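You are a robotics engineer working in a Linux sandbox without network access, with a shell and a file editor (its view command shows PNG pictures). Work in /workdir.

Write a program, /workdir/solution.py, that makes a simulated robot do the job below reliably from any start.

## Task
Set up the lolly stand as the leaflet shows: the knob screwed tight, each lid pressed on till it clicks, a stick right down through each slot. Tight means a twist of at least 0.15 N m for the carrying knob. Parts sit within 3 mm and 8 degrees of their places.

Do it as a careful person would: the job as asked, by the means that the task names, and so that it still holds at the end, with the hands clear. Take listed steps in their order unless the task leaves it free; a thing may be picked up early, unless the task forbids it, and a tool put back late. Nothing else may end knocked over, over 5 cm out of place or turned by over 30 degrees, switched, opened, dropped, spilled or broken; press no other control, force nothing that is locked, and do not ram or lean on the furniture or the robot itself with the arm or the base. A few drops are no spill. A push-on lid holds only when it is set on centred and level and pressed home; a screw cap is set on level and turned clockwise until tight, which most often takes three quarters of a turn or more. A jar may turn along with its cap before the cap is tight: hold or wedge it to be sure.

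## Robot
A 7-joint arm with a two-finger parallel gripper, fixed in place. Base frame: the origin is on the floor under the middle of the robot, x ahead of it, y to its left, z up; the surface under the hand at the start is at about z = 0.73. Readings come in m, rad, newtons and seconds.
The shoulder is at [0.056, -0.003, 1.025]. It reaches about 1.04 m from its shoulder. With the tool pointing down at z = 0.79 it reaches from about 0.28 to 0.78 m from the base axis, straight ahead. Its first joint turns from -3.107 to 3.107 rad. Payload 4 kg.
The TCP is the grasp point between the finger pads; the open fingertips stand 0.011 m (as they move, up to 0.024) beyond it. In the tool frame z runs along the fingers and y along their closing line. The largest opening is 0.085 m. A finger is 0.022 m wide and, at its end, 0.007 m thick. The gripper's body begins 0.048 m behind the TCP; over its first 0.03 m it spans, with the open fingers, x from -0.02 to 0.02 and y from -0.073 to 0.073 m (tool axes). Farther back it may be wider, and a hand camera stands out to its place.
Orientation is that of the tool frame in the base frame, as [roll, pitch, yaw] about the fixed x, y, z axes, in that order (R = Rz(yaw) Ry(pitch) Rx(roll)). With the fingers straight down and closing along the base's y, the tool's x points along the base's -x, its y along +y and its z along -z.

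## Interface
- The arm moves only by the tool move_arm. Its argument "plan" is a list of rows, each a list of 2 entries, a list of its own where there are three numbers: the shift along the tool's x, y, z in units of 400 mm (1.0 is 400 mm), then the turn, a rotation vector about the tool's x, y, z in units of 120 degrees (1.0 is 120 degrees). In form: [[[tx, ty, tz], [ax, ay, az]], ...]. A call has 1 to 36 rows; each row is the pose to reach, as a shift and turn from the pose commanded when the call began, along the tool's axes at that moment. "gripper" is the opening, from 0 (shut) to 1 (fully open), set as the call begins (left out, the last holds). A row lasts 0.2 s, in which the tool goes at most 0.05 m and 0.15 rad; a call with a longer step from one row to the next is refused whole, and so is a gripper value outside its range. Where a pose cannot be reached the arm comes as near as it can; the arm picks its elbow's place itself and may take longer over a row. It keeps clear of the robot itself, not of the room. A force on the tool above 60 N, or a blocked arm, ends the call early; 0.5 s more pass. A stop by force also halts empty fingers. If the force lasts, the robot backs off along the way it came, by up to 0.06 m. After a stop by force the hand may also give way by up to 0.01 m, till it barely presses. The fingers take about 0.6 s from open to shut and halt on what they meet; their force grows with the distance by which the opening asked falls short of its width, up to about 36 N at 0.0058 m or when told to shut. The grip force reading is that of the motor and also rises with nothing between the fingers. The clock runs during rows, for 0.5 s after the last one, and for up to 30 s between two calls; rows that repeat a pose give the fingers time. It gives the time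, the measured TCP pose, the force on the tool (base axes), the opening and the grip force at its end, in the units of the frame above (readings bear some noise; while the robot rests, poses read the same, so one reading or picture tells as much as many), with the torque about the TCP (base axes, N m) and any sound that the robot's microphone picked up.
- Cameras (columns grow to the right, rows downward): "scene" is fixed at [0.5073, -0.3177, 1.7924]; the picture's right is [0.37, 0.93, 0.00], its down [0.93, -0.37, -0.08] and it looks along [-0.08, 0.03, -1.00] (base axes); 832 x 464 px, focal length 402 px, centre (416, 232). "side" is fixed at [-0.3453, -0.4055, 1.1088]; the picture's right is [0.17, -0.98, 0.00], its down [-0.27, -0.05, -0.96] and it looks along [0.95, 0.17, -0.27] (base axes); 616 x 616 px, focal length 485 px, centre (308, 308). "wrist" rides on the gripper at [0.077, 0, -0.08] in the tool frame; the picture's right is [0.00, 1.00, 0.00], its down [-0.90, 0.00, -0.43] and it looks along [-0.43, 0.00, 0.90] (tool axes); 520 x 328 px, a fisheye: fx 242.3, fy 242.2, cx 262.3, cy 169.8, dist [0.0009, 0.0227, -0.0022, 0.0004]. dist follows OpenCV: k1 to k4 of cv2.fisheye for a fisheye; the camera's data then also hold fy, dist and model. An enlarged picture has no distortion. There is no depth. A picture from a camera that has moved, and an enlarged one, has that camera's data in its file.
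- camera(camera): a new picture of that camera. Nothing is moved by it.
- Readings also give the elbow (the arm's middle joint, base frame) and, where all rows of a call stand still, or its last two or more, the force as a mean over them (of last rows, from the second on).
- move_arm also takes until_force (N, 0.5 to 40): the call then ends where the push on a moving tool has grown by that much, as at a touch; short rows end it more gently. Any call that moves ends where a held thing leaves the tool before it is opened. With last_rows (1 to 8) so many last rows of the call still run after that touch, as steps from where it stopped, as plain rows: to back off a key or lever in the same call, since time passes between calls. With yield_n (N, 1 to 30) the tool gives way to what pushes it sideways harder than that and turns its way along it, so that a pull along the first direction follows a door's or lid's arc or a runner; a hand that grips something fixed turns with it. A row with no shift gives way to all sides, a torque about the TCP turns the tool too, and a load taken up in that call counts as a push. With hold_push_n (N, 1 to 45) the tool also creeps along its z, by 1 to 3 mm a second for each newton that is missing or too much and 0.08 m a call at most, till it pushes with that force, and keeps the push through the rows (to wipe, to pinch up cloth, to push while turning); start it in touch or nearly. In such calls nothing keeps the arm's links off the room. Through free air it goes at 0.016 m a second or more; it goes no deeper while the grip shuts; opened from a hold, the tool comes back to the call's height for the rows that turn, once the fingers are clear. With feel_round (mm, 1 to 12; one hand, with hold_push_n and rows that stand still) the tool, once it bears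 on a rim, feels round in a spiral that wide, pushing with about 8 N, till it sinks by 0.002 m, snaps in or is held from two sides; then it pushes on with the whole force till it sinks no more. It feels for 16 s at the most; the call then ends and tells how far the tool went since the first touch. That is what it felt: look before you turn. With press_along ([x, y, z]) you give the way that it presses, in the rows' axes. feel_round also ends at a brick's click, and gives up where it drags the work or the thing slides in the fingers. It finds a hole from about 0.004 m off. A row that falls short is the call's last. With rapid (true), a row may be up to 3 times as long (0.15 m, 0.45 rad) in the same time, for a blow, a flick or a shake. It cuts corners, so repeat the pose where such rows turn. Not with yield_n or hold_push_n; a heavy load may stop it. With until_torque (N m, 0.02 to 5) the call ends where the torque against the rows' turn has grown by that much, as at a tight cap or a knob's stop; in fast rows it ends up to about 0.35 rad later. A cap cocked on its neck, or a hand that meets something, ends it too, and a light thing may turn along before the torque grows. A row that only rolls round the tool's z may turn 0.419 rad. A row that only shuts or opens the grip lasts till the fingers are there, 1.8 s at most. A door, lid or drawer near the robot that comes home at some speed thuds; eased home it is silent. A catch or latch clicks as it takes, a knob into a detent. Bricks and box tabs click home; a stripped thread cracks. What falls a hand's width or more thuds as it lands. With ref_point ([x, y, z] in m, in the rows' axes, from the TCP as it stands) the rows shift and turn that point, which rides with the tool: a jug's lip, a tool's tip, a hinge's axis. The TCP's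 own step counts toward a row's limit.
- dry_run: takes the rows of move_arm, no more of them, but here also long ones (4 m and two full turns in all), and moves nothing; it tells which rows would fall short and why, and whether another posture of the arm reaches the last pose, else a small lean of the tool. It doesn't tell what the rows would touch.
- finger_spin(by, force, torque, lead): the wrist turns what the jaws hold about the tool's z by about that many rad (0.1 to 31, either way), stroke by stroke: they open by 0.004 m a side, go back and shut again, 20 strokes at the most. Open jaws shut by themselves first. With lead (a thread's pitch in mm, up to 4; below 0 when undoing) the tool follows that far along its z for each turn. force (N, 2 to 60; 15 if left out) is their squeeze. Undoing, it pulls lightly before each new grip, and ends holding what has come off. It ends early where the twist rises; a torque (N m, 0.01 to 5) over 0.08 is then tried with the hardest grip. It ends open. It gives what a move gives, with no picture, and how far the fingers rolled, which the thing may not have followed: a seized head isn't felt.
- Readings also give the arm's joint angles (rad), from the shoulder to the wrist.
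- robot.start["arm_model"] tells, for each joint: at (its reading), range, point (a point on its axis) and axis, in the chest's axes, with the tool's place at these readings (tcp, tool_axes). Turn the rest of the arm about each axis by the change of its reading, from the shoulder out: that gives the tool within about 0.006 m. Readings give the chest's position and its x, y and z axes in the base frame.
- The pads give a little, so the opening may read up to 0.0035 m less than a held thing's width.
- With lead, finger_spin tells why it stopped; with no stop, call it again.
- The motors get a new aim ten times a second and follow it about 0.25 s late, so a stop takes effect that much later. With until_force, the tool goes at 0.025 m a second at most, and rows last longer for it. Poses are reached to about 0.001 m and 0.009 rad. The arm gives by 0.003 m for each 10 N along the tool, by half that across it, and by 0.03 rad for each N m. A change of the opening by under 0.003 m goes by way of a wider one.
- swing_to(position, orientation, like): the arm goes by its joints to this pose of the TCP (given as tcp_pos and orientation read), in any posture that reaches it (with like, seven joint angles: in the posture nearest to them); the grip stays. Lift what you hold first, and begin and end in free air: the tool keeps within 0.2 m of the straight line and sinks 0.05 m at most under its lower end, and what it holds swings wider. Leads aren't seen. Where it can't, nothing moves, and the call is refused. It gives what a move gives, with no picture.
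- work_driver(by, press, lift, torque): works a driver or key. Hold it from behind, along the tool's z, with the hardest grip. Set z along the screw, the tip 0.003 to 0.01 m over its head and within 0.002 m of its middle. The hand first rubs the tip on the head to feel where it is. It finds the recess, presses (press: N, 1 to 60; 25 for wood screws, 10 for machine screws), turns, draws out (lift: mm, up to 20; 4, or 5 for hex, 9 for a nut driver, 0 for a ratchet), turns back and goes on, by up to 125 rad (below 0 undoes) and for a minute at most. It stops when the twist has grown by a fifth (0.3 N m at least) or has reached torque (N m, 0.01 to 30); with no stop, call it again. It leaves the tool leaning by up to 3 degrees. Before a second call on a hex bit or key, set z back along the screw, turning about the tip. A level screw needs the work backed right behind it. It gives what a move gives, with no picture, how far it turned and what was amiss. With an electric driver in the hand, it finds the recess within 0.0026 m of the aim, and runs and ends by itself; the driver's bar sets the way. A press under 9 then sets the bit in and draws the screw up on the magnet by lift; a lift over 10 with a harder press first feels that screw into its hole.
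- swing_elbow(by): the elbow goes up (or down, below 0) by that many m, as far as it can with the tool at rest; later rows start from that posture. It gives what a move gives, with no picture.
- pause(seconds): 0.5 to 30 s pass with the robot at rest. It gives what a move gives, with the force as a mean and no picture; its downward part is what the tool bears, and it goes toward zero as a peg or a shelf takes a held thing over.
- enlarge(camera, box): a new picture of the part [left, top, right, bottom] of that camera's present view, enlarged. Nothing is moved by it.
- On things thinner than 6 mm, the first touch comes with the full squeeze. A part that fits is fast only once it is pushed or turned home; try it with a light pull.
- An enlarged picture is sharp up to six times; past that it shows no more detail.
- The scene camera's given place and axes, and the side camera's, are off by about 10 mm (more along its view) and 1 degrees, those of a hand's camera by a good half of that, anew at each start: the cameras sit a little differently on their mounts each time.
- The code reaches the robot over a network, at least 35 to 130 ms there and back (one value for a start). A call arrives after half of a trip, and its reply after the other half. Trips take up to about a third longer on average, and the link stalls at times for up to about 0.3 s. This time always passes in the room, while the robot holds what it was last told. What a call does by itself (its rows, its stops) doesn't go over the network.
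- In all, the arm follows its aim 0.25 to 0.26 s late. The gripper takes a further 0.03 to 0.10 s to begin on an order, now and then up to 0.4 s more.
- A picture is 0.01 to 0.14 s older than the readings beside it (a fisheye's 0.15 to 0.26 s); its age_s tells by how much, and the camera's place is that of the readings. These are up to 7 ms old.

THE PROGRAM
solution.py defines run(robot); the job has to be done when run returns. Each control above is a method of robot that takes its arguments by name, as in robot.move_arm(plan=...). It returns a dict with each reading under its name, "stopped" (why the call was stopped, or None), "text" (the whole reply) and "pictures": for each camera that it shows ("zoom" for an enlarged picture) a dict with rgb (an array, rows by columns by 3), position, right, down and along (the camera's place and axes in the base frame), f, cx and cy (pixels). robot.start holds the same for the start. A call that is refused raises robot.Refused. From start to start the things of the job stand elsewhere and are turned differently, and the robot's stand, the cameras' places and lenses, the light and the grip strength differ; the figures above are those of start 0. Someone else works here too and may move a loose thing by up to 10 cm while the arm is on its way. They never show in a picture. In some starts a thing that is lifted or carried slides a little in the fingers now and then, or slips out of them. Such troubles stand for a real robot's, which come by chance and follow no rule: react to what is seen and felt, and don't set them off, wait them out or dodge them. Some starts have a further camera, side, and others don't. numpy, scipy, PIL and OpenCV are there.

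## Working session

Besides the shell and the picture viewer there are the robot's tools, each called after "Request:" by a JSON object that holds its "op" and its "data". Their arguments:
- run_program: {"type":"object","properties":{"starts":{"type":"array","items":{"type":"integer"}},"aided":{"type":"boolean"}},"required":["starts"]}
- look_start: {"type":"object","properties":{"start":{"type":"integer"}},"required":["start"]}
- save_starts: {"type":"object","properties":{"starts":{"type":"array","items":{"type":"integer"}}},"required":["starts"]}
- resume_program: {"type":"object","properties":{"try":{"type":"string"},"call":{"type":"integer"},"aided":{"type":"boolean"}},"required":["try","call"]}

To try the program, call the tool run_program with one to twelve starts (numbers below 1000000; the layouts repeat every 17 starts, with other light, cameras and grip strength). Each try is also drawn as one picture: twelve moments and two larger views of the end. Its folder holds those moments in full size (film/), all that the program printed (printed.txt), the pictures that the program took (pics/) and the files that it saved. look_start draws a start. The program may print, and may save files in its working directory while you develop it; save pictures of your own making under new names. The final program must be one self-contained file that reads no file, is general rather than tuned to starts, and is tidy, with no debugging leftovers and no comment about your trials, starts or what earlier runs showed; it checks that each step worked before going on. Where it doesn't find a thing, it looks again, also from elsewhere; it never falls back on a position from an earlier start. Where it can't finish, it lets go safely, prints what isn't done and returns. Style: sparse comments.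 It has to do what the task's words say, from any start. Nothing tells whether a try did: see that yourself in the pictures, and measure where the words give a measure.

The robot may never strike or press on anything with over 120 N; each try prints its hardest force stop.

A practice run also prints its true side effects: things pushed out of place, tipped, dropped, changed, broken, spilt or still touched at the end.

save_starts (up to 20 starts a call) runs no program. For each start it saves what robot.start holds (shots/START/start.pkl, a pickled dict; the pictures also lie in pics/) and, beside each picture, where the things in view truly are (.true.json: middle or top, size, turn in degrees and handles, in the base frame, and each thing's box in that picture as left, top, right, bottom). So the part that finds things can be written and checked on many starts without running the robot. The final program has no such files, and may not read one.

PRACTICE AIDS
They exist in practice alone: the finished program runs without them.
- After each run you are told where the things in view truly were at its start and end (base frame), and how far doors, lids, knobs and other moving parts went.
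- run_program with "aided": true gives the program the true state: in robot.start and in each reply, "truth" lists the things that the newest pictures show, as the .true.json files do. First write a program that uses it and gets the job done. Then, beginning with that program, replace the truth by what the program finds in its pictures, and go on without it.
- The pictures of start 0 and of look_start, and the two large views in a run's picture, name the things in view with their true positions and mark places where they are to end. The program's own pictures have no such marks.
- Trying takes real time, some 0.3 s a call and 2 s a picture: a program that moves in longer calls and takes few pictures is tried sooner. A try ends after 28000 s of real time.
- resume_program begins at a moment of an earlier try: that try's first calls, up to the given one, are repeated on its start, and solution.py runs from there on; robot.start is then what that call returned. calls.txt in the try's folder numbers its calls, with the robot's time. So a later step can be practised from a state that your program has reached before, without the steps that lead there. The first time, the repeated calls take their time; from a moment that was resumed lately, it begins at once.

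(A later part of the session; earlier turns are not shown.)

View /workdir/runs/041_start44/film.png

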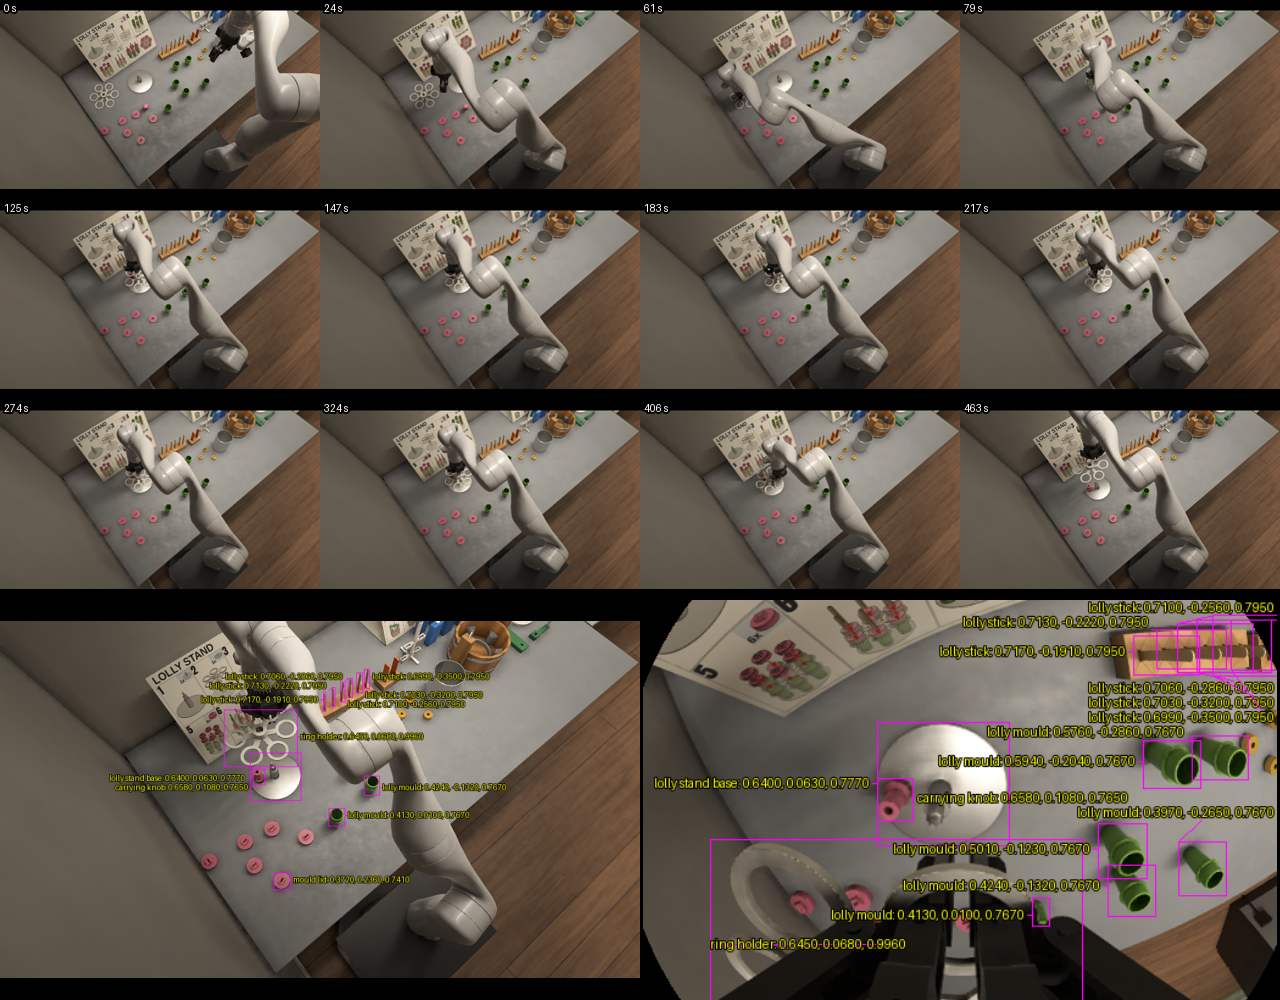

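```bash
cd /workdir && wc -l src/*.py && cat src/f_job.py
```

```text
  306 src/a_geometry.py
  256 src/b_vision.py
  239 src/c_scene.py
  162 src/d_arm.py
  215 src/e_plan.py
  612 src/f_job.py
   56 src/z_debug.py
 1846 total


# ---------------------------------------------------------------- the job

STEPS = {'holder': 1, 'knob': 1, 'mould': 6, 'lid': 6, 'stick': 6}
# Heights of seated parts over the table, and of the knob where it first meets its thread.
SEATED = {'holder': .0565, 'knob': .0785, 'mould': .0085, 'lid': .073, 'stick': .012}
THREAD_START = .0868
# How far over its seat a part may seem to stop and still be in it.
LEEWAY = {'holder': .01, 'knob': .0035, 'mould': .025, 'lid': .0115, 'stick': .015}
# The span within which a lid may roll between the fingers.
LID_PLAY = 1.2
IN_FINGERS = np.array([.004, .002, .004, .003, .03, .003])
NEARLY_SEATED = np.array([.01, .01, .003, 1e-5, 1e-5, .1])


def vacant(seats, parts):
    return [seat for seat in seats if all(norm(seat.pose[:2, 3] - part.origin[:2]) > .015 for part in parts)]


class Job:
    def __init__(self, robot):
        self.robot, self.arm, self.scene = robot, Arm(robot), Scene()
        self.planner = Planner(self.arm, self.scene)
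        self.stand, self.places = [], []
        self.hold = self.lost = self.rack = self.centre = None

    def loose(self, kind):
        return [thing for thing in self.scene.things if thing.kind == kind and thing not in self.stand]

    def fitted(self, kind):
        return [thing for thing in self.stand if thing.kind == kind]

    def to_do(self, kind):
        return STEPS[kind] - len(self.fitted(kind))

    def racked(self):
        return [self.rack, *(stick for stick in self.loose('stick') if not stick.fallen)]

    def slots(self):
        return [Thing('stick', self.rack.pose @ upright(slot + .008 * UP)) for slot in SLOTS]

    def outward(self, place):
        return bearing(place - self.arm.shoulder)

    # ------------------------------------------------------------ moving and looking

    def carry_along(self):
        """Keeps a held part's pose up to date, and notices if it has slipped out."""
        if hold := self.hold:
            hold.part.pose = self.arm.pose @ hold.in_hand
            if self.arm.width < max(hold.handling.width - .008, .001):
                self.hold, hold.part.pose = None, hold.rest
                log('DROPPED', hold.part.origin, [(t['centre'], t['tilt']) for t in self.robot.camera(camera='scene').get('truth', []) if hold.part.kind in t['name'] and (t['tilt'] > 5 or norm(t['centre'][:2] - hold.part.origin[:2]) < .025)])  #D
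                # A stick may have dropped back into its slot, so it is tried for there first.
                if hold.part.kind != 'stick':
                    self.lose(hold.part)
                raise Setback('the stick has slipped out')

    def rise(self, height):
        self.arm.move(raised(self.arm.pose, max(self.scene.table + height - self.arm.pose[2, 3], 0)))

    def regain_posture(self):
        """Swings the arm over the table's middle, if need be by way of a straight wrist."""
        arm, outward = self.arm, self.outward(self.centre)
        home = self.planner.inland(frame(attitude(outward, 0), self.centre + .31 * UP))
        with suppress(Setback):
            self.rise(.3)
        if arm.astray() and arm.pose[2, 3] > self.scene.table + .22:
            arm.swing(home)
            if arm.astray():
                axes = attitude(outward, arm.bend(home))
                with suppress(Setback):
                    arm.move(frame(axes, home[:3, 3] + WRIST_TO_TCP * (axes[:, 2] + UP)))
                arm.swing(home)

    def travel(self, goal, opening=None):
        arm = self.arm
        if arm.astray() and apart(arm.pose, goal, .04, .5):
            self.regain_posture()
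        self.carry_along()
        way = self.planner.way(goal, max(arm.width, opening or 0), self.hold and self.hold.part)
        if self.hold and apart(arm.pose, way[0], .01, 1):
            test_drop(self, way)  #D
            arm.move(way[0])
            self.carry_along()
        arm.move(*way, **({} if opening is None else {'gripper': opening / .085}))
        arm.raise_elbow()
        self.carry_along()

    def look(self, *balls):
        view = self.arm.look(self.scene.error, *balls)
        self.carry_along()
        snap(self, view)  #D
        return view

    def stand_off(self, place, height, heading=None, tilt=None):
        """Brings the camera to a height over a place."""
        reach = norm((place - self.arm.shoulder)[:2])
        place = place + level(self.outward(place)) * max(.34 - reach, 0)
        axes = attitude(self.outward(place) if heading is None else heading,
                        np.clip(reach - .05, .25, .7) if tilt is None else tilt)
        with suppress(Setback):
            self.travel(self.planner.inland(frame(axes, [*place[:2], self.scene.table + height] - axes @ MOUNT[:3, 3])))

    def views_round(self, centre, spread, height, side=1):
        """One view after another, from places round a centre."""
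        facing = upright(centre, self.outward(centre))
        for ahead, aside in ((-1, 1), (-1, -1), (.7, 1), (0, -1), (-1.3, 0), (0, 1.6), (1, 0), (0, 0)):
            self.stand_off(apply(facing, spread * np.array([ahead, aside * side, 0])), height)
            if self.arm.width < .08 and self.arm.pose[2, 3] > self.scene.table + .16:
                self.arm.grip(.085)
            yield self.look()

    # ------------------------------------------------------------ finding things

    def rough_middles(self):
        picture = self.robot.start['pictures']['scene']
        for swing in (.5, -1., 0.):
            middles = self.scene.rough_middles(picture)
            if all(middle is not None for middle in middles):
                return middles
            self.arm.move(spun(-swing * np.sign(self.arm.pose[1, 3]) / 2) @ self.arm.pose)
            picture = self.robot.camera(camera='scene')['pictures']['scene']
        raise Unfinished('the parts are nowhere to be seen')

    def calibrate(self, first):
        """Views the holder from all sides to learn how the camera sits and how high the table is."""
        scene, outward = self.scene, self.outward(self.centre)
        holder, views = scene.sight_holder(first, self.centre), self.views_round(self.centre, .1, .4)
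        while not holder and (view := next(views, None)):
            holder = scene.sight_holder(view, self.centre)
        if not holder:
            raise Unfinished('the ring holder is nowhere to be seen')
        wide, close = [first], []
        for share in (.3, .4):
            place = self.centre + share * (holder.origin - self.centre) - .03 * level(outward)
            toward = wrap(bearing(holder.origin - place) - outward)
            for height, back, tilt in ((.35, 0, .7), (.33, 1.57, .3), (.31, min(3.1, abs(toward) + 2.4), -.1)):
                self.stand_off(place, height, outward + toward - back * np.sign(toward), tilt)
                wide.append(self.look())
                close.append(self.look(holder.ball()))
            if found := scene.calibrate_roughly(wide, self.centre):
                scene.things.append(found)
                scene.calibrate(wide + close, [found])
                return wide
        raise Unfinished('the ring holder cannot be made out')

    def survey(self):
        arm, scene = self.arm, self.scene
        green, pink = self.rough_middles()
        self.centre = centre = (green + pink) / 2
        outward = self.outward(centre)
        if arm.astray():
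            arm.swing(arm.pose)
        with suppress(Setback):
            arm.move(frame(arm.pose[:3, :3], centre - .1 * level(outward) + .31 * UP))
        self.stand_off(centre, .42, outward, .5)
        views = self.calibrate(self.look())
        scene.find_bounds(views, centre, outward)
        for count, view in enumerate(self.views_round(centre, .16, .36, np.sign(wrap(self.outward(green) - outward)))):
            views.append(view)
            if count < 2:
                continue
            for kind in CUTS:
                if missing := STEPS[kind] - len(self.loose(kind)):
                    scene.things += scene.find_standing(kind, views, centre)[:missing]
            for kind in ('base', 'rack'):
                if not self.loose(kind):
                    scene.things += scene.find_fixture(kind, views, centre)
            missing = [kind for kind in ('base', 'rack', *CUTS) if len(self.loose(kind)) < STEPS.get(kind, 1)]
            log('missing', missing)  #D
            if not missing:
                break
        if not self.loose('base') or not self.loose('rack'):
            raise Unfinished(f'not found: {", ".join(missing)}')
        self.stand, (self.rack,) = self.loose('base'), self.loose('rack')
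        self.places = np.array([thing.origin for thing in scene.things])
        scene.find_clutter(views, centre, self.rack)
        scene.things += self.slots()
        compare(self, *scene.things)  #D

    def lose(self, part):
        self.scene.things.remove(part)
        self.lost = part
        raise Setback(f'the {part.kind} is not where it was')

    def find(self, kind, views, centre, half):
        """Parts of that kind that the views show, other than the known ones."""
        scene = self.scene
        if kind == 'holder':
            holder = scene.find_holder(views[-1], centre)
            return [holder] if holder and fit(views, [holder], scene.things) > .4 else []
        if kind == 'stick':
            return scene.find_stick(views, centre, half)
        return scene.find_standing(kind, views, centre, half) or scene.find_fallen(kind, views, centre, half)

    def search(self, kind):
        """Looks for missing parts, first round the one last lost and then all over the table."""
        scene, views = self.scene, []
        areas = [(self.lost.origin, .06, .28, .3, 5)] if self.lost else []
        self.lost = None
        for centre, spread, height, half, count in [*areas, (self.centre, .16, .36, .6, 8)]:
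            for view in islice(self.views_round(centre, spread, height), count):
                views = views[-3:] + [view]
                if len(views) < 3:
                    continue
                scene.things += self.find(kind, views, centre, half)[:self.to_do(kind) - len(self.loose(kind))]
                if len(self.loose(kind)) == self.to_do(kind):
                    return
        if not self.loose(kind):
            raise Unfinished(f'a {kind} is nowhere to be seen')

    def follow(self, group, side=1):
        """Finds the stand or the rack again, with all that is on it, when it is not where it was."""
        lead = group[0]
        views = list(islice(self.views_round(lead.origin, .08, .34, side), 4))
        score, pose = self.scene.sight(lead.kind, views, lead.origin, .25)
        log('followed', lead.kind, score, change(lead.pose, pose))  #D
        if score > .2:
            by = wrap(bearing(pose[:3, 0]) - lead.yaw, np.pi) if lead is self.rack else 0.
            move = upright(pose[:3, 3], by) @ inv(upright(lead.origin))
            for thing in group:
                thing.pose = move @ thing.pose

    def locate(self, part, span=np.pi):
        """Looks closely at a loose part, and gives it up if it is no longer about where it was."""
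        group = self.racked() if part in self.racked() else [part]
        view = self.look(group[0].ball())
        before = part.pose  #D
        share = fit([view], group, self.scene.things, .008)
        if part.kind == 'lid' and not part.fallen:
            fit_yaw(view, part, slot_edges, span)
        log('located', part.kind, 'share %.2f' % share, change(before, part.pose))  #D
        compare(self, part)  #D
        if self.rack not in group and share < (.3 if part.fallen else .45):
            self.lose(part)
        if share < .14:
            self.follow(group)
            raise Setback('the rack is not where it was')

    def view_stand(self):
        """Measures the stand from straight above, with the turn of the post or of the holder on it."""
        base, scene = self.stand[0], self.scene
        for side in (1, -1, 1, -1):
            self.stand_off(base.origin, .27, tilt=.5)
            if fit_turned(self.look((base.origin + .04 * UP, .1)), self.stand, scene.things):
                break
            self.follow(self.stand, side)
        else:
            raise Unfinished('the stand cannot be made out')
        if not self.fitted('holder'):
            view = self.look((base.origin + .075 * UP, .015))
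            fit([view], [base], [], .003)
            fit_yaw(view, base, post_edges, np.pi / 3)
        compare(self, *self.stand[:2])  #D

    # ------------------------------------------------------------ handling a part

    def pick(self, part, grip, places):
        arm, handling = self.arm, handling_of(part)
        lying_stick = handling is RIGHTING['stick']
        for _ in range(4):
            planned = part.pose @ grip
            self.travel(raised(planned, .03), handling.opening)
            self.locate(part)
            if not apart(planned, part.pose @ grip, .006, .1):
                break
            if (grip := self.planner.grip(part, places)) is None:
                raise Setback(f'the {part.kind} cannot be taken as it lies')
        else:
            raise Setback(f'the {part.kind} does not keep still')
        goal = part.pose @ grip
        if apart(planned, goal, .003, .05):
            arm.move(raised(goal, .03))
        # A lying stick is so thin that the fingers go on till they feel the table.
        deeper = .006 * lying_stick
        if arm.feel(raised(goal, -deeper), 5, .008) and arm.pose[2, 3] - goal[2, 3] > .004:
            arm.failed.append(goal)
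            raise Setback(f'the fingers met something on their way to the {part.kind}')
        arm.run([arm.pose])
        self.locate(part, LID_PLAY)
        if apart(arm.pose, part.pose @ grip, .005 + deeper, .15):
            raise Setback(f'the {part.kind} is not between the fingers')
        arm.grip(0)
        log('gripped', arm.width)  #D
        if not max(handling.width - .0045, .001) < arm.width < handling.width + .003:
            empty = arm.width < .001
            if lying_stick and not empty:
                self.tip_over(part)
            arm.grip(handling.opening)
            if empty or lying_stick:
                self.lose(part)
            raise Setback(f'the fingers have not closed well on the {part.kind}')
        self.hold = Hold(part, arm.pose)
        if part.fallen:
            self.draw_out()

    def tip_over(self, stick):
        """Tilts a pinched stick that rests on its narrow edge, so that it falls flat when it is let go."""
        tilted = [raised(stick.pose @ spun(roll) @ inv(stick.pose) @ self.arm.pose, .005) for roll in (.3, -.3)]
        log('tip over', self.arm.width)  #D
        self.arm.feel(tilted[self.planner.costs(tilted, RIGHTING['stick'].opening, 0, stick).argmin()], 5)

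    def draw_out(self):
        """Draws the held part along the table till none of it lies under the stand's rings."""
        arm, hold, axis = self.arm, self.hold, self.stand[0].origin
        if (under := .09 - norm((hold.part.outline() - axis)[:, :2]).min()) > 0:
            log('under', under)  #D
            arm.feel(frame(origin=under * level(bearing(arm.pose[:3, 3] - axis)) + .002 * UP) @ arm.pose, 5, .008)
            hold.rest = raised(arm.pose @ hold.in_hand, -.002)

    def check_grip(self, view):
        """Measures how far the held part has slid or turned in the fingers."""
        hold, kind = self.hold, self.hold.part.kind
        gripped = part = Thing(kind, view.tool @ hold.gripped)
        if kind != 'stick':
            spins = (0, .07, -.07, .14, -.14, .21, -.21) if kind == 'holder' else (0,)
            slack = IN_FINGERS + [0, 0, 0, 0, 0, max(spins) / 4]
            trials = [Thing(kind, raised(gripped.pose, -slide) @ spun(spin))
                      for spin, slide in product(spins, (0, .004, .008, .012))]
            shares = [fit([view], [trial], [], .003, slack, view.tool) for trial in trials]
            best = trials[np.argmax(shares)]
            log('in hand', kind, np.round(shares, 2), change(gripped.pose, best.pose))  #D
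            if max(shares) > .6 and apart(gripped.pose, best.pose, .0025, .03):
                part = best
                log('SLID')  #D
        if hold.handling is HANDLING['lid']:
            fit_yaw(view, part, slot_edges, LID_PLAY)
        hold.in_hand = inv(view.tool) @ part.pose
        self.carry_along()
        compare(self, part)  #D

    def check_stand(self, view, host):
        before = host.pose  #D
        share = fit([view], self.stand, self.scene.things)
        log('stand', 'share %.2f' % share, change(before, host.pose))  #D
        if share < .25:
            self.put_down()
            self.view_stand()
            raise Setback('the stand is not where it was')
        if host.kind in ('mould', 'lid'):
            before = host.pose
            share = fit([view], [host], self.scene.things, .002, STANDING / 10)
            log('host', host.kind, 'share %.2f' % share, change(before, host.pose))  #D
            if share < .5:
                host.pose = before
        compare(self, host)  #D

    def place(self, seats):
        """Sets the held part into one of the seats and lets go."""
        arm, hold, part = self.arm, self.hold, self.hold.part
        entry = hold.handling.entry
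        for _ in range(3):
            seat, by = self.planner.seat(hold, seats)
            if seat is None:
                self.put_down()
                raise Setback(f'the {part.kind} cannot be set in as it is held')
            planned = hold.tool(seat.pose @ by)
            self.travel(raised(planned, entry + .033))
            view = self.look(part.ball(), (seat.pose[:3, 3] + entry * UP, .06 if part.kind == 'knob' else .035))
            self.check_grip(view)
            if hold.handling is RIGHTING['stick'] and not shows_wood(view, part, .006, .018):
                self.put_down()
                raise Setback('the stick has swung in the fingers')
            self.check_stand(view, seat.host)
            goal = hold.tool(seat.pose @ by)
            if not apart(planned, goal, .005, .08):
                break
        else:
            raise Setback(f'the {part.kind} does not keep still in the fingers')
        arm.clicked = False
        if not arm.feel(raised(goal, entry + .006), 4):
            arm.settle(raised(goal, entry + .006))
        if part.kind == 'lid':
            self.press_home(goal)
        else:
            self.lower(goal)
        self.hold, part.pose = None, seat.pose @ by
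        self.stand.append(part)
        if part.kind == 'knob':
            self.screw_tight()
            part.pose = raised(part.pose, SEATED['knob'] - THREAD_START)
        else:
            arm.grip(hold.handling.opening)

    def lower(self, goal):
        """Lowers the held part till it bears on its seat, stirring it if it is held up on the way."""
        arm, hold = self.arm, self.hold
        for attempt in range(3):
            if attempt:
                self.stir(raised(goal, arm.pose[2, 3] - goal[2, 3] - .002) @ hold.in_hand, .001 * (attempt + .5))
            touched = arm.feel(raised(goal, -.008), 4)
            log('touch', touched, (arm.pose[:3, 3] - goal[:3, 3]) * 1e3)  #D
            if not touched:
                raise Setback(f'the {hold.part.kind} has met no seat')
            if arm.pose[2, 3] - goal[2, 3] < LEEWAY[hold.part.kind] or arm.clicked:
                return
        raise Setback(f'the {hold.part.kind} has not gone down into its seat')

    def stir(self, middle, radius):
        """Moves the held part in a small spiral and turns it to and fro, so that it finds its way in."""
        spiral = [upright(radius * np.sin(phase / 4) * level(phase), .07 * np.sin(phase / 2))
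                  for phase in np.linspace(0, 4 * np.pi, 17)]
        self.arm.run([self.hold.tool(middle @ offset) for offset in spiral])

    def press_home(self, goal):
        """Lowers a lid and presses it ever harder. Once it has clicked it is on, whatever else has happened."""
        arm = self.arm
        with suppress(Setback):
            self.lower(goal)
            for force in (8, 16, 28):
                if not arm.clicked:
                    arm.press(raised(arm.pose, -max(arm.pose[2, 3] - goal[2, 3], 0) - .001 * force - .003), force)
                    log('press', force, (arm.pose[:3, 3] - goal[:3, 3]) * 1e3)  #D
        if not arm.clicked:
            raise Setback('the lid has not clicked')

    def screw_tight(self):
        arm = self.arm
        for _ in range(12):
            arm.reply = self.robot.finger_spin(by=20, force=15, torque=.06, lead=1.25)
            arm.pose = arm.measured()
            trace(arm, 'spin', {})  #D
            with suppress(Setback):
                if arm.reply['stopped'] and abs(arm.reply['fingers rolled']) < 3 and self.tighten():
                    return
        raise Unfinished('the knob does not get tight')

    def tighten(self):
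        """Twists the knob while pressing on it, so that the stand cannot turn. Returns whether it is tight."""
        arm, place = self.arm, self.arm.pose[:3, 3]
        arm.move(frame(attitude(self.outward(place) + .5, 0), place), gripper=HANDLING['knob'].opening / .085)
        arm.grip(0)
        borne = 0
        for torque in (.15, .2, .24, .24, .28, .28):
            arm.run([arm.pose] * 3, np.inf, hold_push_n=8)
            twisted = arm.reply['moment'][2]
            if arm.run([arm.pose @ spun(.015 * k) for k in range(1, 13)], np.inf, hold_push_n=8, until_torque=torque):
                borne = max(borne, torque + min(twisted, 0))
            elif torque > .24:
                break
        log('borne', borne)  #D
        arm.grip(HANDLING['knob'].opening)
        arm.pose = arm.measured()
        return borne > .19

    def confirm(self, part):
        """Backs off a part that has been let go and looks at how it sits."""
        arm, expected = self.arm, part.pose
        arm.move(raised(arm.pose, .035))
        view = self.look(part.ball())
        if part.kind == 'stick':
            if not shows_wood(view, part, .088, .1):
                self.stand.remove(part)
                self.lose(part)
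            return
        if part.kind == 'holder':
            fit_turned(view, [part], self.scene.things)
        share = fit([view], [part], self.scene.things, .003, NEARLY_SEATED)
        log('seated', part.kind, 'share %.2f' % share, change(expected, part.pose))  #D
        if part.kind in ('holder', 'mould') and (share < .4 or apart(expected, part.pose, .005, .2)):
            self.stand.remove(part)
            raise Setback(f'the {part.kind} does not sit right')
        part.pose = raised(part.pose, expected[2, 3] - part.origin[2]) if share > .4 else expected
        if part.kind == 'lid':
            self.straighten(view, part, bearing(expected[:3, 0]))
        compare(self, part)  #D

    def straighten(self, view, lid, yaw):
        """Turns a lid, and its mould with it, if its slot is askew."""
        arm = self.arm
        fit_yaw(view, lid, slot_edges, LID_PLAY)
        log('askew', np.degrees(wrap(yaw - lid.yaw, np.pi)))  #D
        if abs(askew := wrap(yaw - lid.yaw, np.pi)) > .085:
            arm.feel(raised(arm.pose, -.033), 5, .008)
            arm.grip(0)
            arm.move(upright(lid.origin, askew) @ inv(upright(lid.origin)) @ arm.pose)
            arm.grip(HANDLING['lid'].opening)
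            arm.move(raised(arm.pose, .035))
            fit_yaw(self.look(lid.ball()), lid, slot_edges, LID_PLAY)
            log('askew after', np.degrees(wrap(yaw - lid.yaw, np.pi)))  #D

    def put_down(self):
        """Stands the held part on its resting place."""
        arm, hold = self.arm, self.hold
        self.travel(raised(hold.tool(hold.rest), .05))
        self.check_grip(self.look(hold.part.ball()))
        arm.feel(raised(hold.tool(hold.rest), -.008), 3)
        arm.grip(hold.handling.opening)
        self.hold, hold.part.pose = None, hold.rest
        arm.move(raised(arm.pose, .04))

    def free_spots(self, part):
        """Clear places in easy reach, between those where the parts first stood."""
        places = ((self.places[:, None] + self.places) / 2)[np.triu_indices(len(self.places))]
        places = places[abs(norm((places - self.arm.shoulder)[:, :2]) - .47) < .15]
        columns, spots = self.scene.columns(part), []
        room = (cdist(places[:, :2], columns[:, :2]) - columns[:, 3]).min(1)
        for place in places[np.argsort(-room)][:np.sum(room >= min(room.max(), .05))]:
            if all(norm(place - spot) > .05 for spot in spots):
                spots.append(place)
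        return spots[:6]

    def destinations(self, part, seats):
        """Where a part may be taken, best first: to a seat, to stand on a free spot, or to lie there more handily."""
        if not part.fallen:
            yield seats
        spots = self.free_spots(part)
        yield (goals := [Thing(part.kind, upright(spot)) for spot in spots] if part.kind in CUTS else seats)
        if part.fallen:
            lying = [Thing(part.kind, upright(spot, self.outward(spot) + yaw) @ LYING[part.kind])
                     for spot in spots[:4] for yaw in (1.6, 2.4, np.pi, -2.4, -1.6)]
            onward = self.planner.setting(Thing(part.kind, LYING[part.kind]), goals)
            yield [thing for thing in lying if np.min(self.planner.taking(thing) + onward) < 15]

    def drag(self, stick):
        """Slides a lying stick that cannot be pinched into the open, if there is a way."""
        arm, (touch, shift) = self.arm, self.planner.drag(stick, self.free_spots(stick))
        if touch is not None:
            log('drag', touch[:3, 3], shift, np.pi - lean(touch))  #D
            self.travel(raised(touch, .02), 0)
            arm.feel(raised(touch, -.006), 4)
            arm.run(arm.path([frame(origin=shift) @ arm.pose], .008), np.inf, hold_push_n=5)
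            stick.pose = frame(origin=shift) @ stick.pose
            self.lose(stick)

    def take(self, kind, seats):
        """Picks up the first loose part that can be brought nearer to a seat."""
        for part in self.planner.in_order(self.loose(kind)):
            for places in self.destinations(part, seats):
                if (grip := self.planner.grip(part, places)) is not None:
                    self.pick(part, grip, places)
                    if places is not seats:
                        self.hold.park(*self.planner.seat(self.hold, places))
                    return
        if kind == 'stick' and part.fallen:
            self.drag(part)
        raise Unfinished(f'there is no room to take a {kind} to its place')

    # ------------------------------------------------------------ the leaflet's steps

    def seats(self, kind):
        base = self.stand[0]
        if kind == 'holder':
            return [Seat(base, upright(SEATED[kind] * UP))]
        if kind == 'knob':
            return [Seat(base, upright(THREAD_START * UP))]
        holder = self.fitted('holder')[0]
        if kind == 'mould':
            return [Seat(holder, upright(ring + (SEATED[kind] - SEATED['holder']) * UP)) for ring in RINGS]
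        # The leaflet shows all slots parallel, along a pair of spokes.
        outward = self.outward(base.origin)
        slots = outward + wrap(holder.yaw - outward, np.pi / 3)
        return [Seat(host, upright((SEATED[kind] - SEATED[host.kind]) * UP, (slots - host.yaw) * (kind == 'lid')))
                for host in self.fitted('mould' if kind == 'lid' else 'lid')]

    def advance(self, kind, seats):
        """Does the next thing toward filling the seats."""
        if not self.hold:
            if self.lost or not self.loose(kind):
                self.search(kind)
            self.take(kind, seats)
        if self.hold.parking or self.hold.attempts == 3:
            self.put_down()
        else:
            self.hold.attempts += 1
            self.place(seats)
            self.confirm(self.stand[-1])

    def assemble(self, kind):
        if kind in ('holder', 'knob', 'mould'):
            self.view_stand()
        seats, trouble = self.seats(kind), f'the {kind} cannot be brought to its place'
        for _ in range(STEPS[kind] + 24):
            try:
                self.advance(kind, vacant(seats, self.fitted(kind)))
            except Setback as setback:
                log('SETBACK', setback)  #D
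                trouble = str(setback)
                with suppress(Setback):
                    self.carry_along()
                with suppress(Setback):
                    clear = .04 + (self.hold.handling.entry if self.hold else 0)
                    self.rise(min(self.arm.pose[2, 3] - self.scene.table + clear, .32))
            if not self.to_do(kind):
                return
        raise Unfinished(trouble)

    def withdraw(self):
        for _ in range(3):
            with suppress(Setback):
                if self.hold:
                    self.put_down()
        self.rise(.25)


def run(robot):
    job = Job(robot)
    try:
        job.survey()
        for kind in STEPS:
            job.assemble(kind)
    except Exception as reason:
        log(traceback.format_exc())  #D
        print(f'Stopped: {reason}.')
    try:
        job.withdraw()
    except (Setback, robot.Refused) as reason:
        print(f'Could not clear the hand away: {reason}.')
    left = ', '.join(f'{job.to_do(kind)} x {kind}' for kind in STEPS if job.to_do(kind))
    print(f'Not fitted: {left}.' if left else 'The lolly stand is set up.')
```

```bash
cd /workdir && cat src/d_arm.py src/z_debug.py && cat dev/ed.py dev/resume.py
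```

```text
# ---------------------------------------------------------------- the arm

UPPER_ARM, FOREARM, WRIST_TO_TCP = .4208, .3143, .3096
REACH, MOST_BEND = .712, 1.95


class Arm:
    """Moves the tool through poses in the base frame and keeps track of where it is."""

    def __init__(self, robot):
        self.robot, self.reply = robot, robot.start
        self.shoulder = np.add(robot.start['chest position'], [*robot.start['arm_model']['point'][0][:2], 0])
        self.lens = robot.start['pictures']['wrist']
        self.pose, self.failed, self.clicked = self.measured(), [], False

    @property
    def width(self):
        return self.reply['width']

    def measured(self):
        return frame(Rotation.from_euler('xyz', self.reply['orientation']).as_matrix(), self.reply['tcp_pos'])

    def wrist(self, pose):
        """The wrist's centre, seen from the shoulder."""
        return pose[:3, 3] - WRIST_TO_TCP * pose[:3, 2] - self.shoulder

    def elbow(self, pose):
        """The elbow at its highest, seen from the shoulder."""
        way, length = unit(self.wrist(pose)), norm(self.wrist(pose))
        along = (UPPER_ARM ** 2 - FOREARM ** 2 + length ** 2) / (2 * length)
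        return way * along + unit(UP - way * way[2]) * np.sqrt(max(UPPER_ARM ** 2 - along ** 2, 0))

    def bend(self, pose):
        return np.arccos(np.clip(unit(self.wrist(pose) - self.elbow(pose)) @ pose[:3, 2], -1, 1))

    def crook(self, pose):
        """How far the wrist stays bent wherever the elbow goes. Below zero it may turn over."""
        way = unit(self.wrist(pose))
        return np.arccos(way @ pose[:3, 2]) - np.arccos(min(way @ unit(self.wrist(pose) - self.elbow(pose)), 1))

    def winding(self, pose, near=0.):
        """How far the hand is wound from facing away from the shoulder."""
        return near + wrap(bearing(pose[:3, 1]) + np.pi / 2 - bearing(self.wrist(pose)) - near)

    def strain(self, pose):
        """A cost for coming near the arm's limits, or near a pose that has failed; infinite beyond the limits."""
        wrist, winding = self.wrist(pose), abs(self.winding(pose))
        if not .26 < norm(wrist) < REACH or norm(wrist[:2]) < .15 or self.bend(pose) > MOST_BEND or winding > 2.6:
            return np.inf
        straightness = np.interp(self.crook(pose), (-.3, .1, .3), (4, .2, 0))
        failures = sum(not apart(pose, other, .08, .3) for other in self.failed)
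        return .05 * winding ** 2 + 10 * max(norm(wrist) - .68, 0) + straightness + 2 * failures

    def within_reach(self, pose):
        wrist = self.wrist(pose)
        excess = norm(wrist[:2]) - np.sqrt(REACH ** 2 - wrist[2] ** 2)
        return frame(origin=-max(excess, 0) * level(bearing(wrist))) @ pose

    def path(self, goals, step=.04):
        """Poses from here through the goals, in steps that a row can take."""
        joints = self.reply['joint angles']
        poses, wound = [self.pose], self.winding(self.pose, joints[6] + joints[4] * np.cos(joints[5]))
        for goal in goals:
            start, ends = poses[-1], (poses[-1], goal)
            first, last = (bearing(self.wrist(end)) + by for end, by in zip(ends, (wound, self.winding(goal))))
            leaning = [turn(-by * UP) @ end[:3, :3] for end, by in zip(ends, (first, last))]
            tip, shift = rotvec(leaning[0].T @ leaning[1]), goal[:3, 3] - start[:3, 3]
            least = int(max(norm(shift) / step, np.hypot(last - first, norm(tip)) / .13)) + 1
            for count in range(least, 4 * least + 9):
                leg = []
                for share in np.arange(1, count + 1) / count:
                    axes = turn((first + (last - first) * share) * UP) @ leaning[0] @ turn(tip * share)
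                    leg.append(self.within_reach(frame(axes, start[:3, 3] + shift * share)))
                if norm(np.diff([pose[:3, 3] for pose in [start, *leg]], axis=0)).max() < .048:
                    break
            if count > 1 or norm(shift) > .0001 or norm(tip) + abs(last - first) > .001:
                poses += leg + leg[-1:]
            wound = self.winding(goal)
        return poses[1:]

    def run(self, poses, slack=.012, **options):
        """Follows the poses, a row each. Returns whether a touch that was asked for ended the move."""
        for first in range(0, len(poses), 36):
            steps = [inv(self.pose) @ pose for pose in poses[first:first + 36]]
            plan = [[(step[:3, 3] / .4).tolist(), (rotvec(step[:3, :3]) / np.radians(120)).tolist()] for step in steps]
            self.reply = self.robot.move_arm(plan=plan, **options)
            self.pose = self.pose @ steps[-1]
            trace(self, len(steps), options)  #D
            self.clicked |= 'snap' in str(self.reply.get('heard'))
            stopped = 'the arm has met something' if 'leant on' in self.reply['text'] else self.reply['stopped']
            if stopped or norm(self.pose[:3, 3] - self.reply['tcp_pos']) > slack:
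                self.pose = self.measured()
                if not stopped or 'asked' not in stopped:
                    self.failed.append(poses[-1])
                    raise Setback(stopped or 'the arm fell short')
                return True
        return False

    def move(self, *goals, step=.04, **options):
        poses = self.path(goals, step) or [self.pose]
        return self.run(poses + poses[-1:], **options)

    def feel(self, goal, force, step=.004):
        """Goes slowly toward the goal till it meets that force. Returns whether it did."""
        return self.run(self.path([goal], step) or [self.pose], until_force=force)

    def press(self, goal, force):
        """Pushes toward the goal with that force at most, and eases off again."""
        if not self.run(self.path([goal], .002), np.inf, until_force=force):
            self.move(self.measured())

    def settle(self, goal):
        """Corrects what the arm has missed the goal by."""
        for _ in range(3):
            self.pose = self.measured()
            if not apart(self.pose, goal, .0005, .008):
                break
            self.move(goal)

    def grip(self, opening):
        self.run([self.pose] * 4, gripper=opening / .085)

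    def raise_elbow(self):
        drift = np.array(self.reply['elbow']) - self.shoulder - self.elbow(self.pose)
        if norm(drift) > .1:
            self.reply = self.robot.swing_elbow(by=float(abs(drift[2]) + .02))
            trace(self, 'elbow', drift)  #D

    def astray(self):
        """Whether the shoulder or the wrist is turning over, so that its joints soon run out."""
        joints = self.reply['joint angles']
        return max(abs(joints[0] - bearing(self.wrist(self.pose))), abs(joints[4])) > 1.3 or joints[5] < 0

    def swing(self, pose):
        """Goes by the joints to a pose in free air, arriving with the elbow up."""
        like = [float(bearing(self.wrist(pose))), .3, 0, 1.5, 0, 1.3, float(self.winding(pose))]
        orientation = Rotation.from_matrix(pose[:3, :3]).as_euler('xyz').tolist()
        with suppress(self.robot.Refused):
            self.reply = self.robot.swing_to(position=pose[:3, 3].tolist(), orientation=orientation, like=like)
            self.pose = self.measured()
        trace(self, 'swing', like)  #D

    def look(self, error, *balls):
        """A view from the hand: enlarged round the balls if there are any."""
        if balls:
            middles, radii = map(np.array, zip(*balls))
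            local, lens = apply(inv(self.pose @ MOUNT @ twist(error)), middles), self.lens
            pixels = unit(local[:, :2]) * np.arctan2(norm(local[:, :2]), local[:, 2])[:, None] * lens['f']
            spans = (np.arctan(radii / norm(local)) * lens['f'])[:, None] + 12
            low, high = (pixels - spans).min(0), (pixels + spans).max(0)
            size = np.array(lens['rgb'].shape[1::-1])
            half = int(np.clip((high - low).max() / 2, 44, size.min() / 2 - 2))
            u, v = np.clip((low + high) / 2 + (lens['cx'], lens['cy']), half + 1, size - half - 1).astype(int).tolist()
            box = [u - half, v - half, u + half, v + half]
            picture = self.robot.enlarge(camera='wrist', box=box)['pictures']['zoom']
        else:
            picture = self.robot.camera(camera='wrist')['pictures']['wrist']
        view = View(picture, error, self.width)
        self.pose = view.tool
        return view


import pickle, traceback, time
np.set_printoptions(precision=4, suppress=True, linewidth=220, legacy='1.25')
_D = dict(f=None, t=0, snaps=[], truth=[], n=0)
def log(*a):
    if _D['f'] is None: _D['f'] = open('debug.txt', 'w', buffering=1)
    print('%3d %6.1f' % (_D['n'], _D['t']), *[round(float(x), 4) if isinstance(x, (float, np.floating)) else x for x in a], file=_D['f'])
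def trace(arm, n, options):
    r = arm.reply
    skip = ('stopped','text','time','tcp_pos','orientation','ft_force','moment','width','grasp_force','joint angles','elbow','chest position','chest axes','truth','pictures',"joints allow a turn about the tool's z of")
    log('    .', n, options, np.array(r['tcp_pos']), 'd', np.round((r['tcp_pos'] - arm.pose[:3, 3]) * 1e3, 1), 'F', r['ft_force'], 'M', r['moment'][2], 'w', r['width'], 'j', np.round(r['joint angles'], 1), (r['stopped'] or '')[:150], {k: v for k, v in r.items() if k not in skip and not k.startswith('stopped')} or '')
def change(a, b, about=None):
    R = np.eye(3) if about is None else about[:3, :3]
    return 'shift %s turn %s' % (np.round((b[:3, 3] - a[:3, 3]) @ R * 1e3, 1), np.round(np.degrees(rotvec(b[:3, :3] @ a[:3, :3].T) @ R), 1))
def snap(job, view):
    T = job.scene.things
    _D['snaps'].append(dict(n=_D['n'], error=job.scene.error.copy(), table=job.scene.table, width=view.width, things=[(t.kind, t.pose.copy()) for t in T],
        stand=[T.index(t) for t in job.stand], held=T.index(job.hold.part) if job.hold else None, truth=_D['truth'], walls=job.scene.walls, clutter=job.scene.clutter, leaflets=job.scene.leaflets))
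def compare(job, *things):
    names = dict(base='base', holder='holder', knob='knob', mould='lolly mould', lid='lid', stick='stick', rack='rack')
    for t in things:
        c = [x for x in _D['truth'] if names[t.kind] in x['name']]
        m = t.ball()[0]
        if c:
            x = min(c, key=lambda x: norm(m - x['centre']))
            if norm(m - x['centre']) < .03:
                per = dict(base=60, holder=60, lid=180, stick=180).get(t.kind)
                log('   vs truth', t.kind, np.round((m - x['centre']) * 1e3, 1), 'yaw', round(wrap(np.degrees(t.yaw) - x['yaw'], per), 1) if per else '', 'tilt', round(np.degrees(lean(t.pose)), 1), x['tilt'])
DROPS = {'stick': 1}
def test_drop(job, way):
    hold, arm, rng = job.hold, job.arm, np.random.default_rng()
    kind = hold.part.kind
    when = _D.setdefault('when' + kind, list(rng.choice(np.arange(1, 7), DROPS.get(kind, 0), replace=False)))
    if job.to_do(kind) in when and hold.handling is HANDLING[kind] and norm(hold.part.origin - hold.rest[:3, 3]) < .01:
        when.remove(job.to_do(kind))
        way_ = unit(way[-2][:3, 3] - way[0][:3, 3]); h = rng.uniform(0, max(norm(way[-2][:3, 3] - way[0][:3, 3]) - .08, 0)); log('TEST DROP', kind, h)
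        arm.move(way[0], frame(origin=way_ * h) @ way[0])
        try: arm.run([frame(origin=way_ * .03 * k) @ arm.pose for k in (1, 2)], gripper=(arm.width + .012) / .085); arm.grip(0)
        except Setback: arm.grip(0)
        job.carry_along()
class _Robot:
    def __init__(s, robot): s.r, s.start, s.Refused = robot, robot.start, robot.Refused
    def __getattr__(s, name):
        def call(**kw):
            r = getattr(s.r, name)(**kw); _D['n'] += 1; _D['t'] = r.get('time', _D['t'])
            if r.get('truth') and r.get('pictures'): _D['truth'] = r['truth']
            return r
        return call
_run = run
def run(robot):
    try: _run(_Robot(robot))
    except Exception:
        log(traceback.format_exc()); print(traceback.format_exc()[-300:])
    finally:
        pickle.dump(_D['snaps'], open('snaps.pkl', 'wb')); log('cpu', time.process_time())
A,B,C,D,P,J,Z=['/workdir/src/'+f for f in ('a_geometry.py','b_vision.py','c_scene.py','d_arm.py','e_plan.py','f_job.py','z_debug.py')]
def sub(f,a,b):
    s=open(f).read()
    if s.count(a)!=1: print('FAILED',s.count(a),a[:70]); return
    open(f,'w').write(s.replace(a,b))
# resume.py RUN CALL body.py : solution.py that rebuilds the job as it was at that call and runs body(job)
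import sys,glob,subprocess
run,call,body=sys.argv[1],int(sys.argv[2]),open(sys.argv[3]).read()
subprocess.run(['python','/workdir/dev/build.py'])
import pickle
snaps=pickle.load(open(f'/workdir/runs/{run}/snaps.pkl','rb'))
x=[s for s in snaps if s['n']<=call][-1]; first=[s for s in snaps if any(k=='stick' for k,_ in s['things'])][0]
st=pickle.load(open(f'/workdir/shots/{int(run[9:])%17}/start.pkl','rb'))
import json,numpy as np
lens=json.load(open(f'/workdir/runs/{run}/pics/000_wrist.json'))
L=lambda a:np.asarray(a).tolist()
state=dict(error=L(x['error']),table=float(x['table']),things=[(k,L(p)) for k,p in x['things']],stand=x['stand'],walls=L(x['walls']),clutter=L(x['clutter']),leaflets=L(x['leaflets']),places=[L(p[:3,3]) for k,p in first['things'] if k!='stick'],point=L(st['arm_model']['point']),lens={k:lens[k] for k in ('f','cx','cy')})
open('/workdir/solution.py','a').write(f'''
DROPS = {{}}
S = {state!r}
{body}
def _run(robot):
    robot.start = dict(robot.start, arm_model=dict(point=S['point']), pictures=dict(wrist=dict(S['lens'], rgb=np.zeros((328, 520, 3)))))
    job = Job(robot); sc = job.scene
    sc.error[:], sc.table, sc.things = S['error'], S['table'], [Thing(k, np.array(p)) for k, p in S['things']]
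    sc.walls, sc.clutter, sc.leaflets = list(np.array(S['walls'])), np.array(S['clutter']).reshape(-1, 4), list(np.array(S['leaflets']))
    job.stand, job.places = [sc.things[i] for i in S['stand']], np.array(S['places'])
    job.rack, job.centre = job.loose('rack')[0], np.median(job.places, 0)
    body(job)
''')
```

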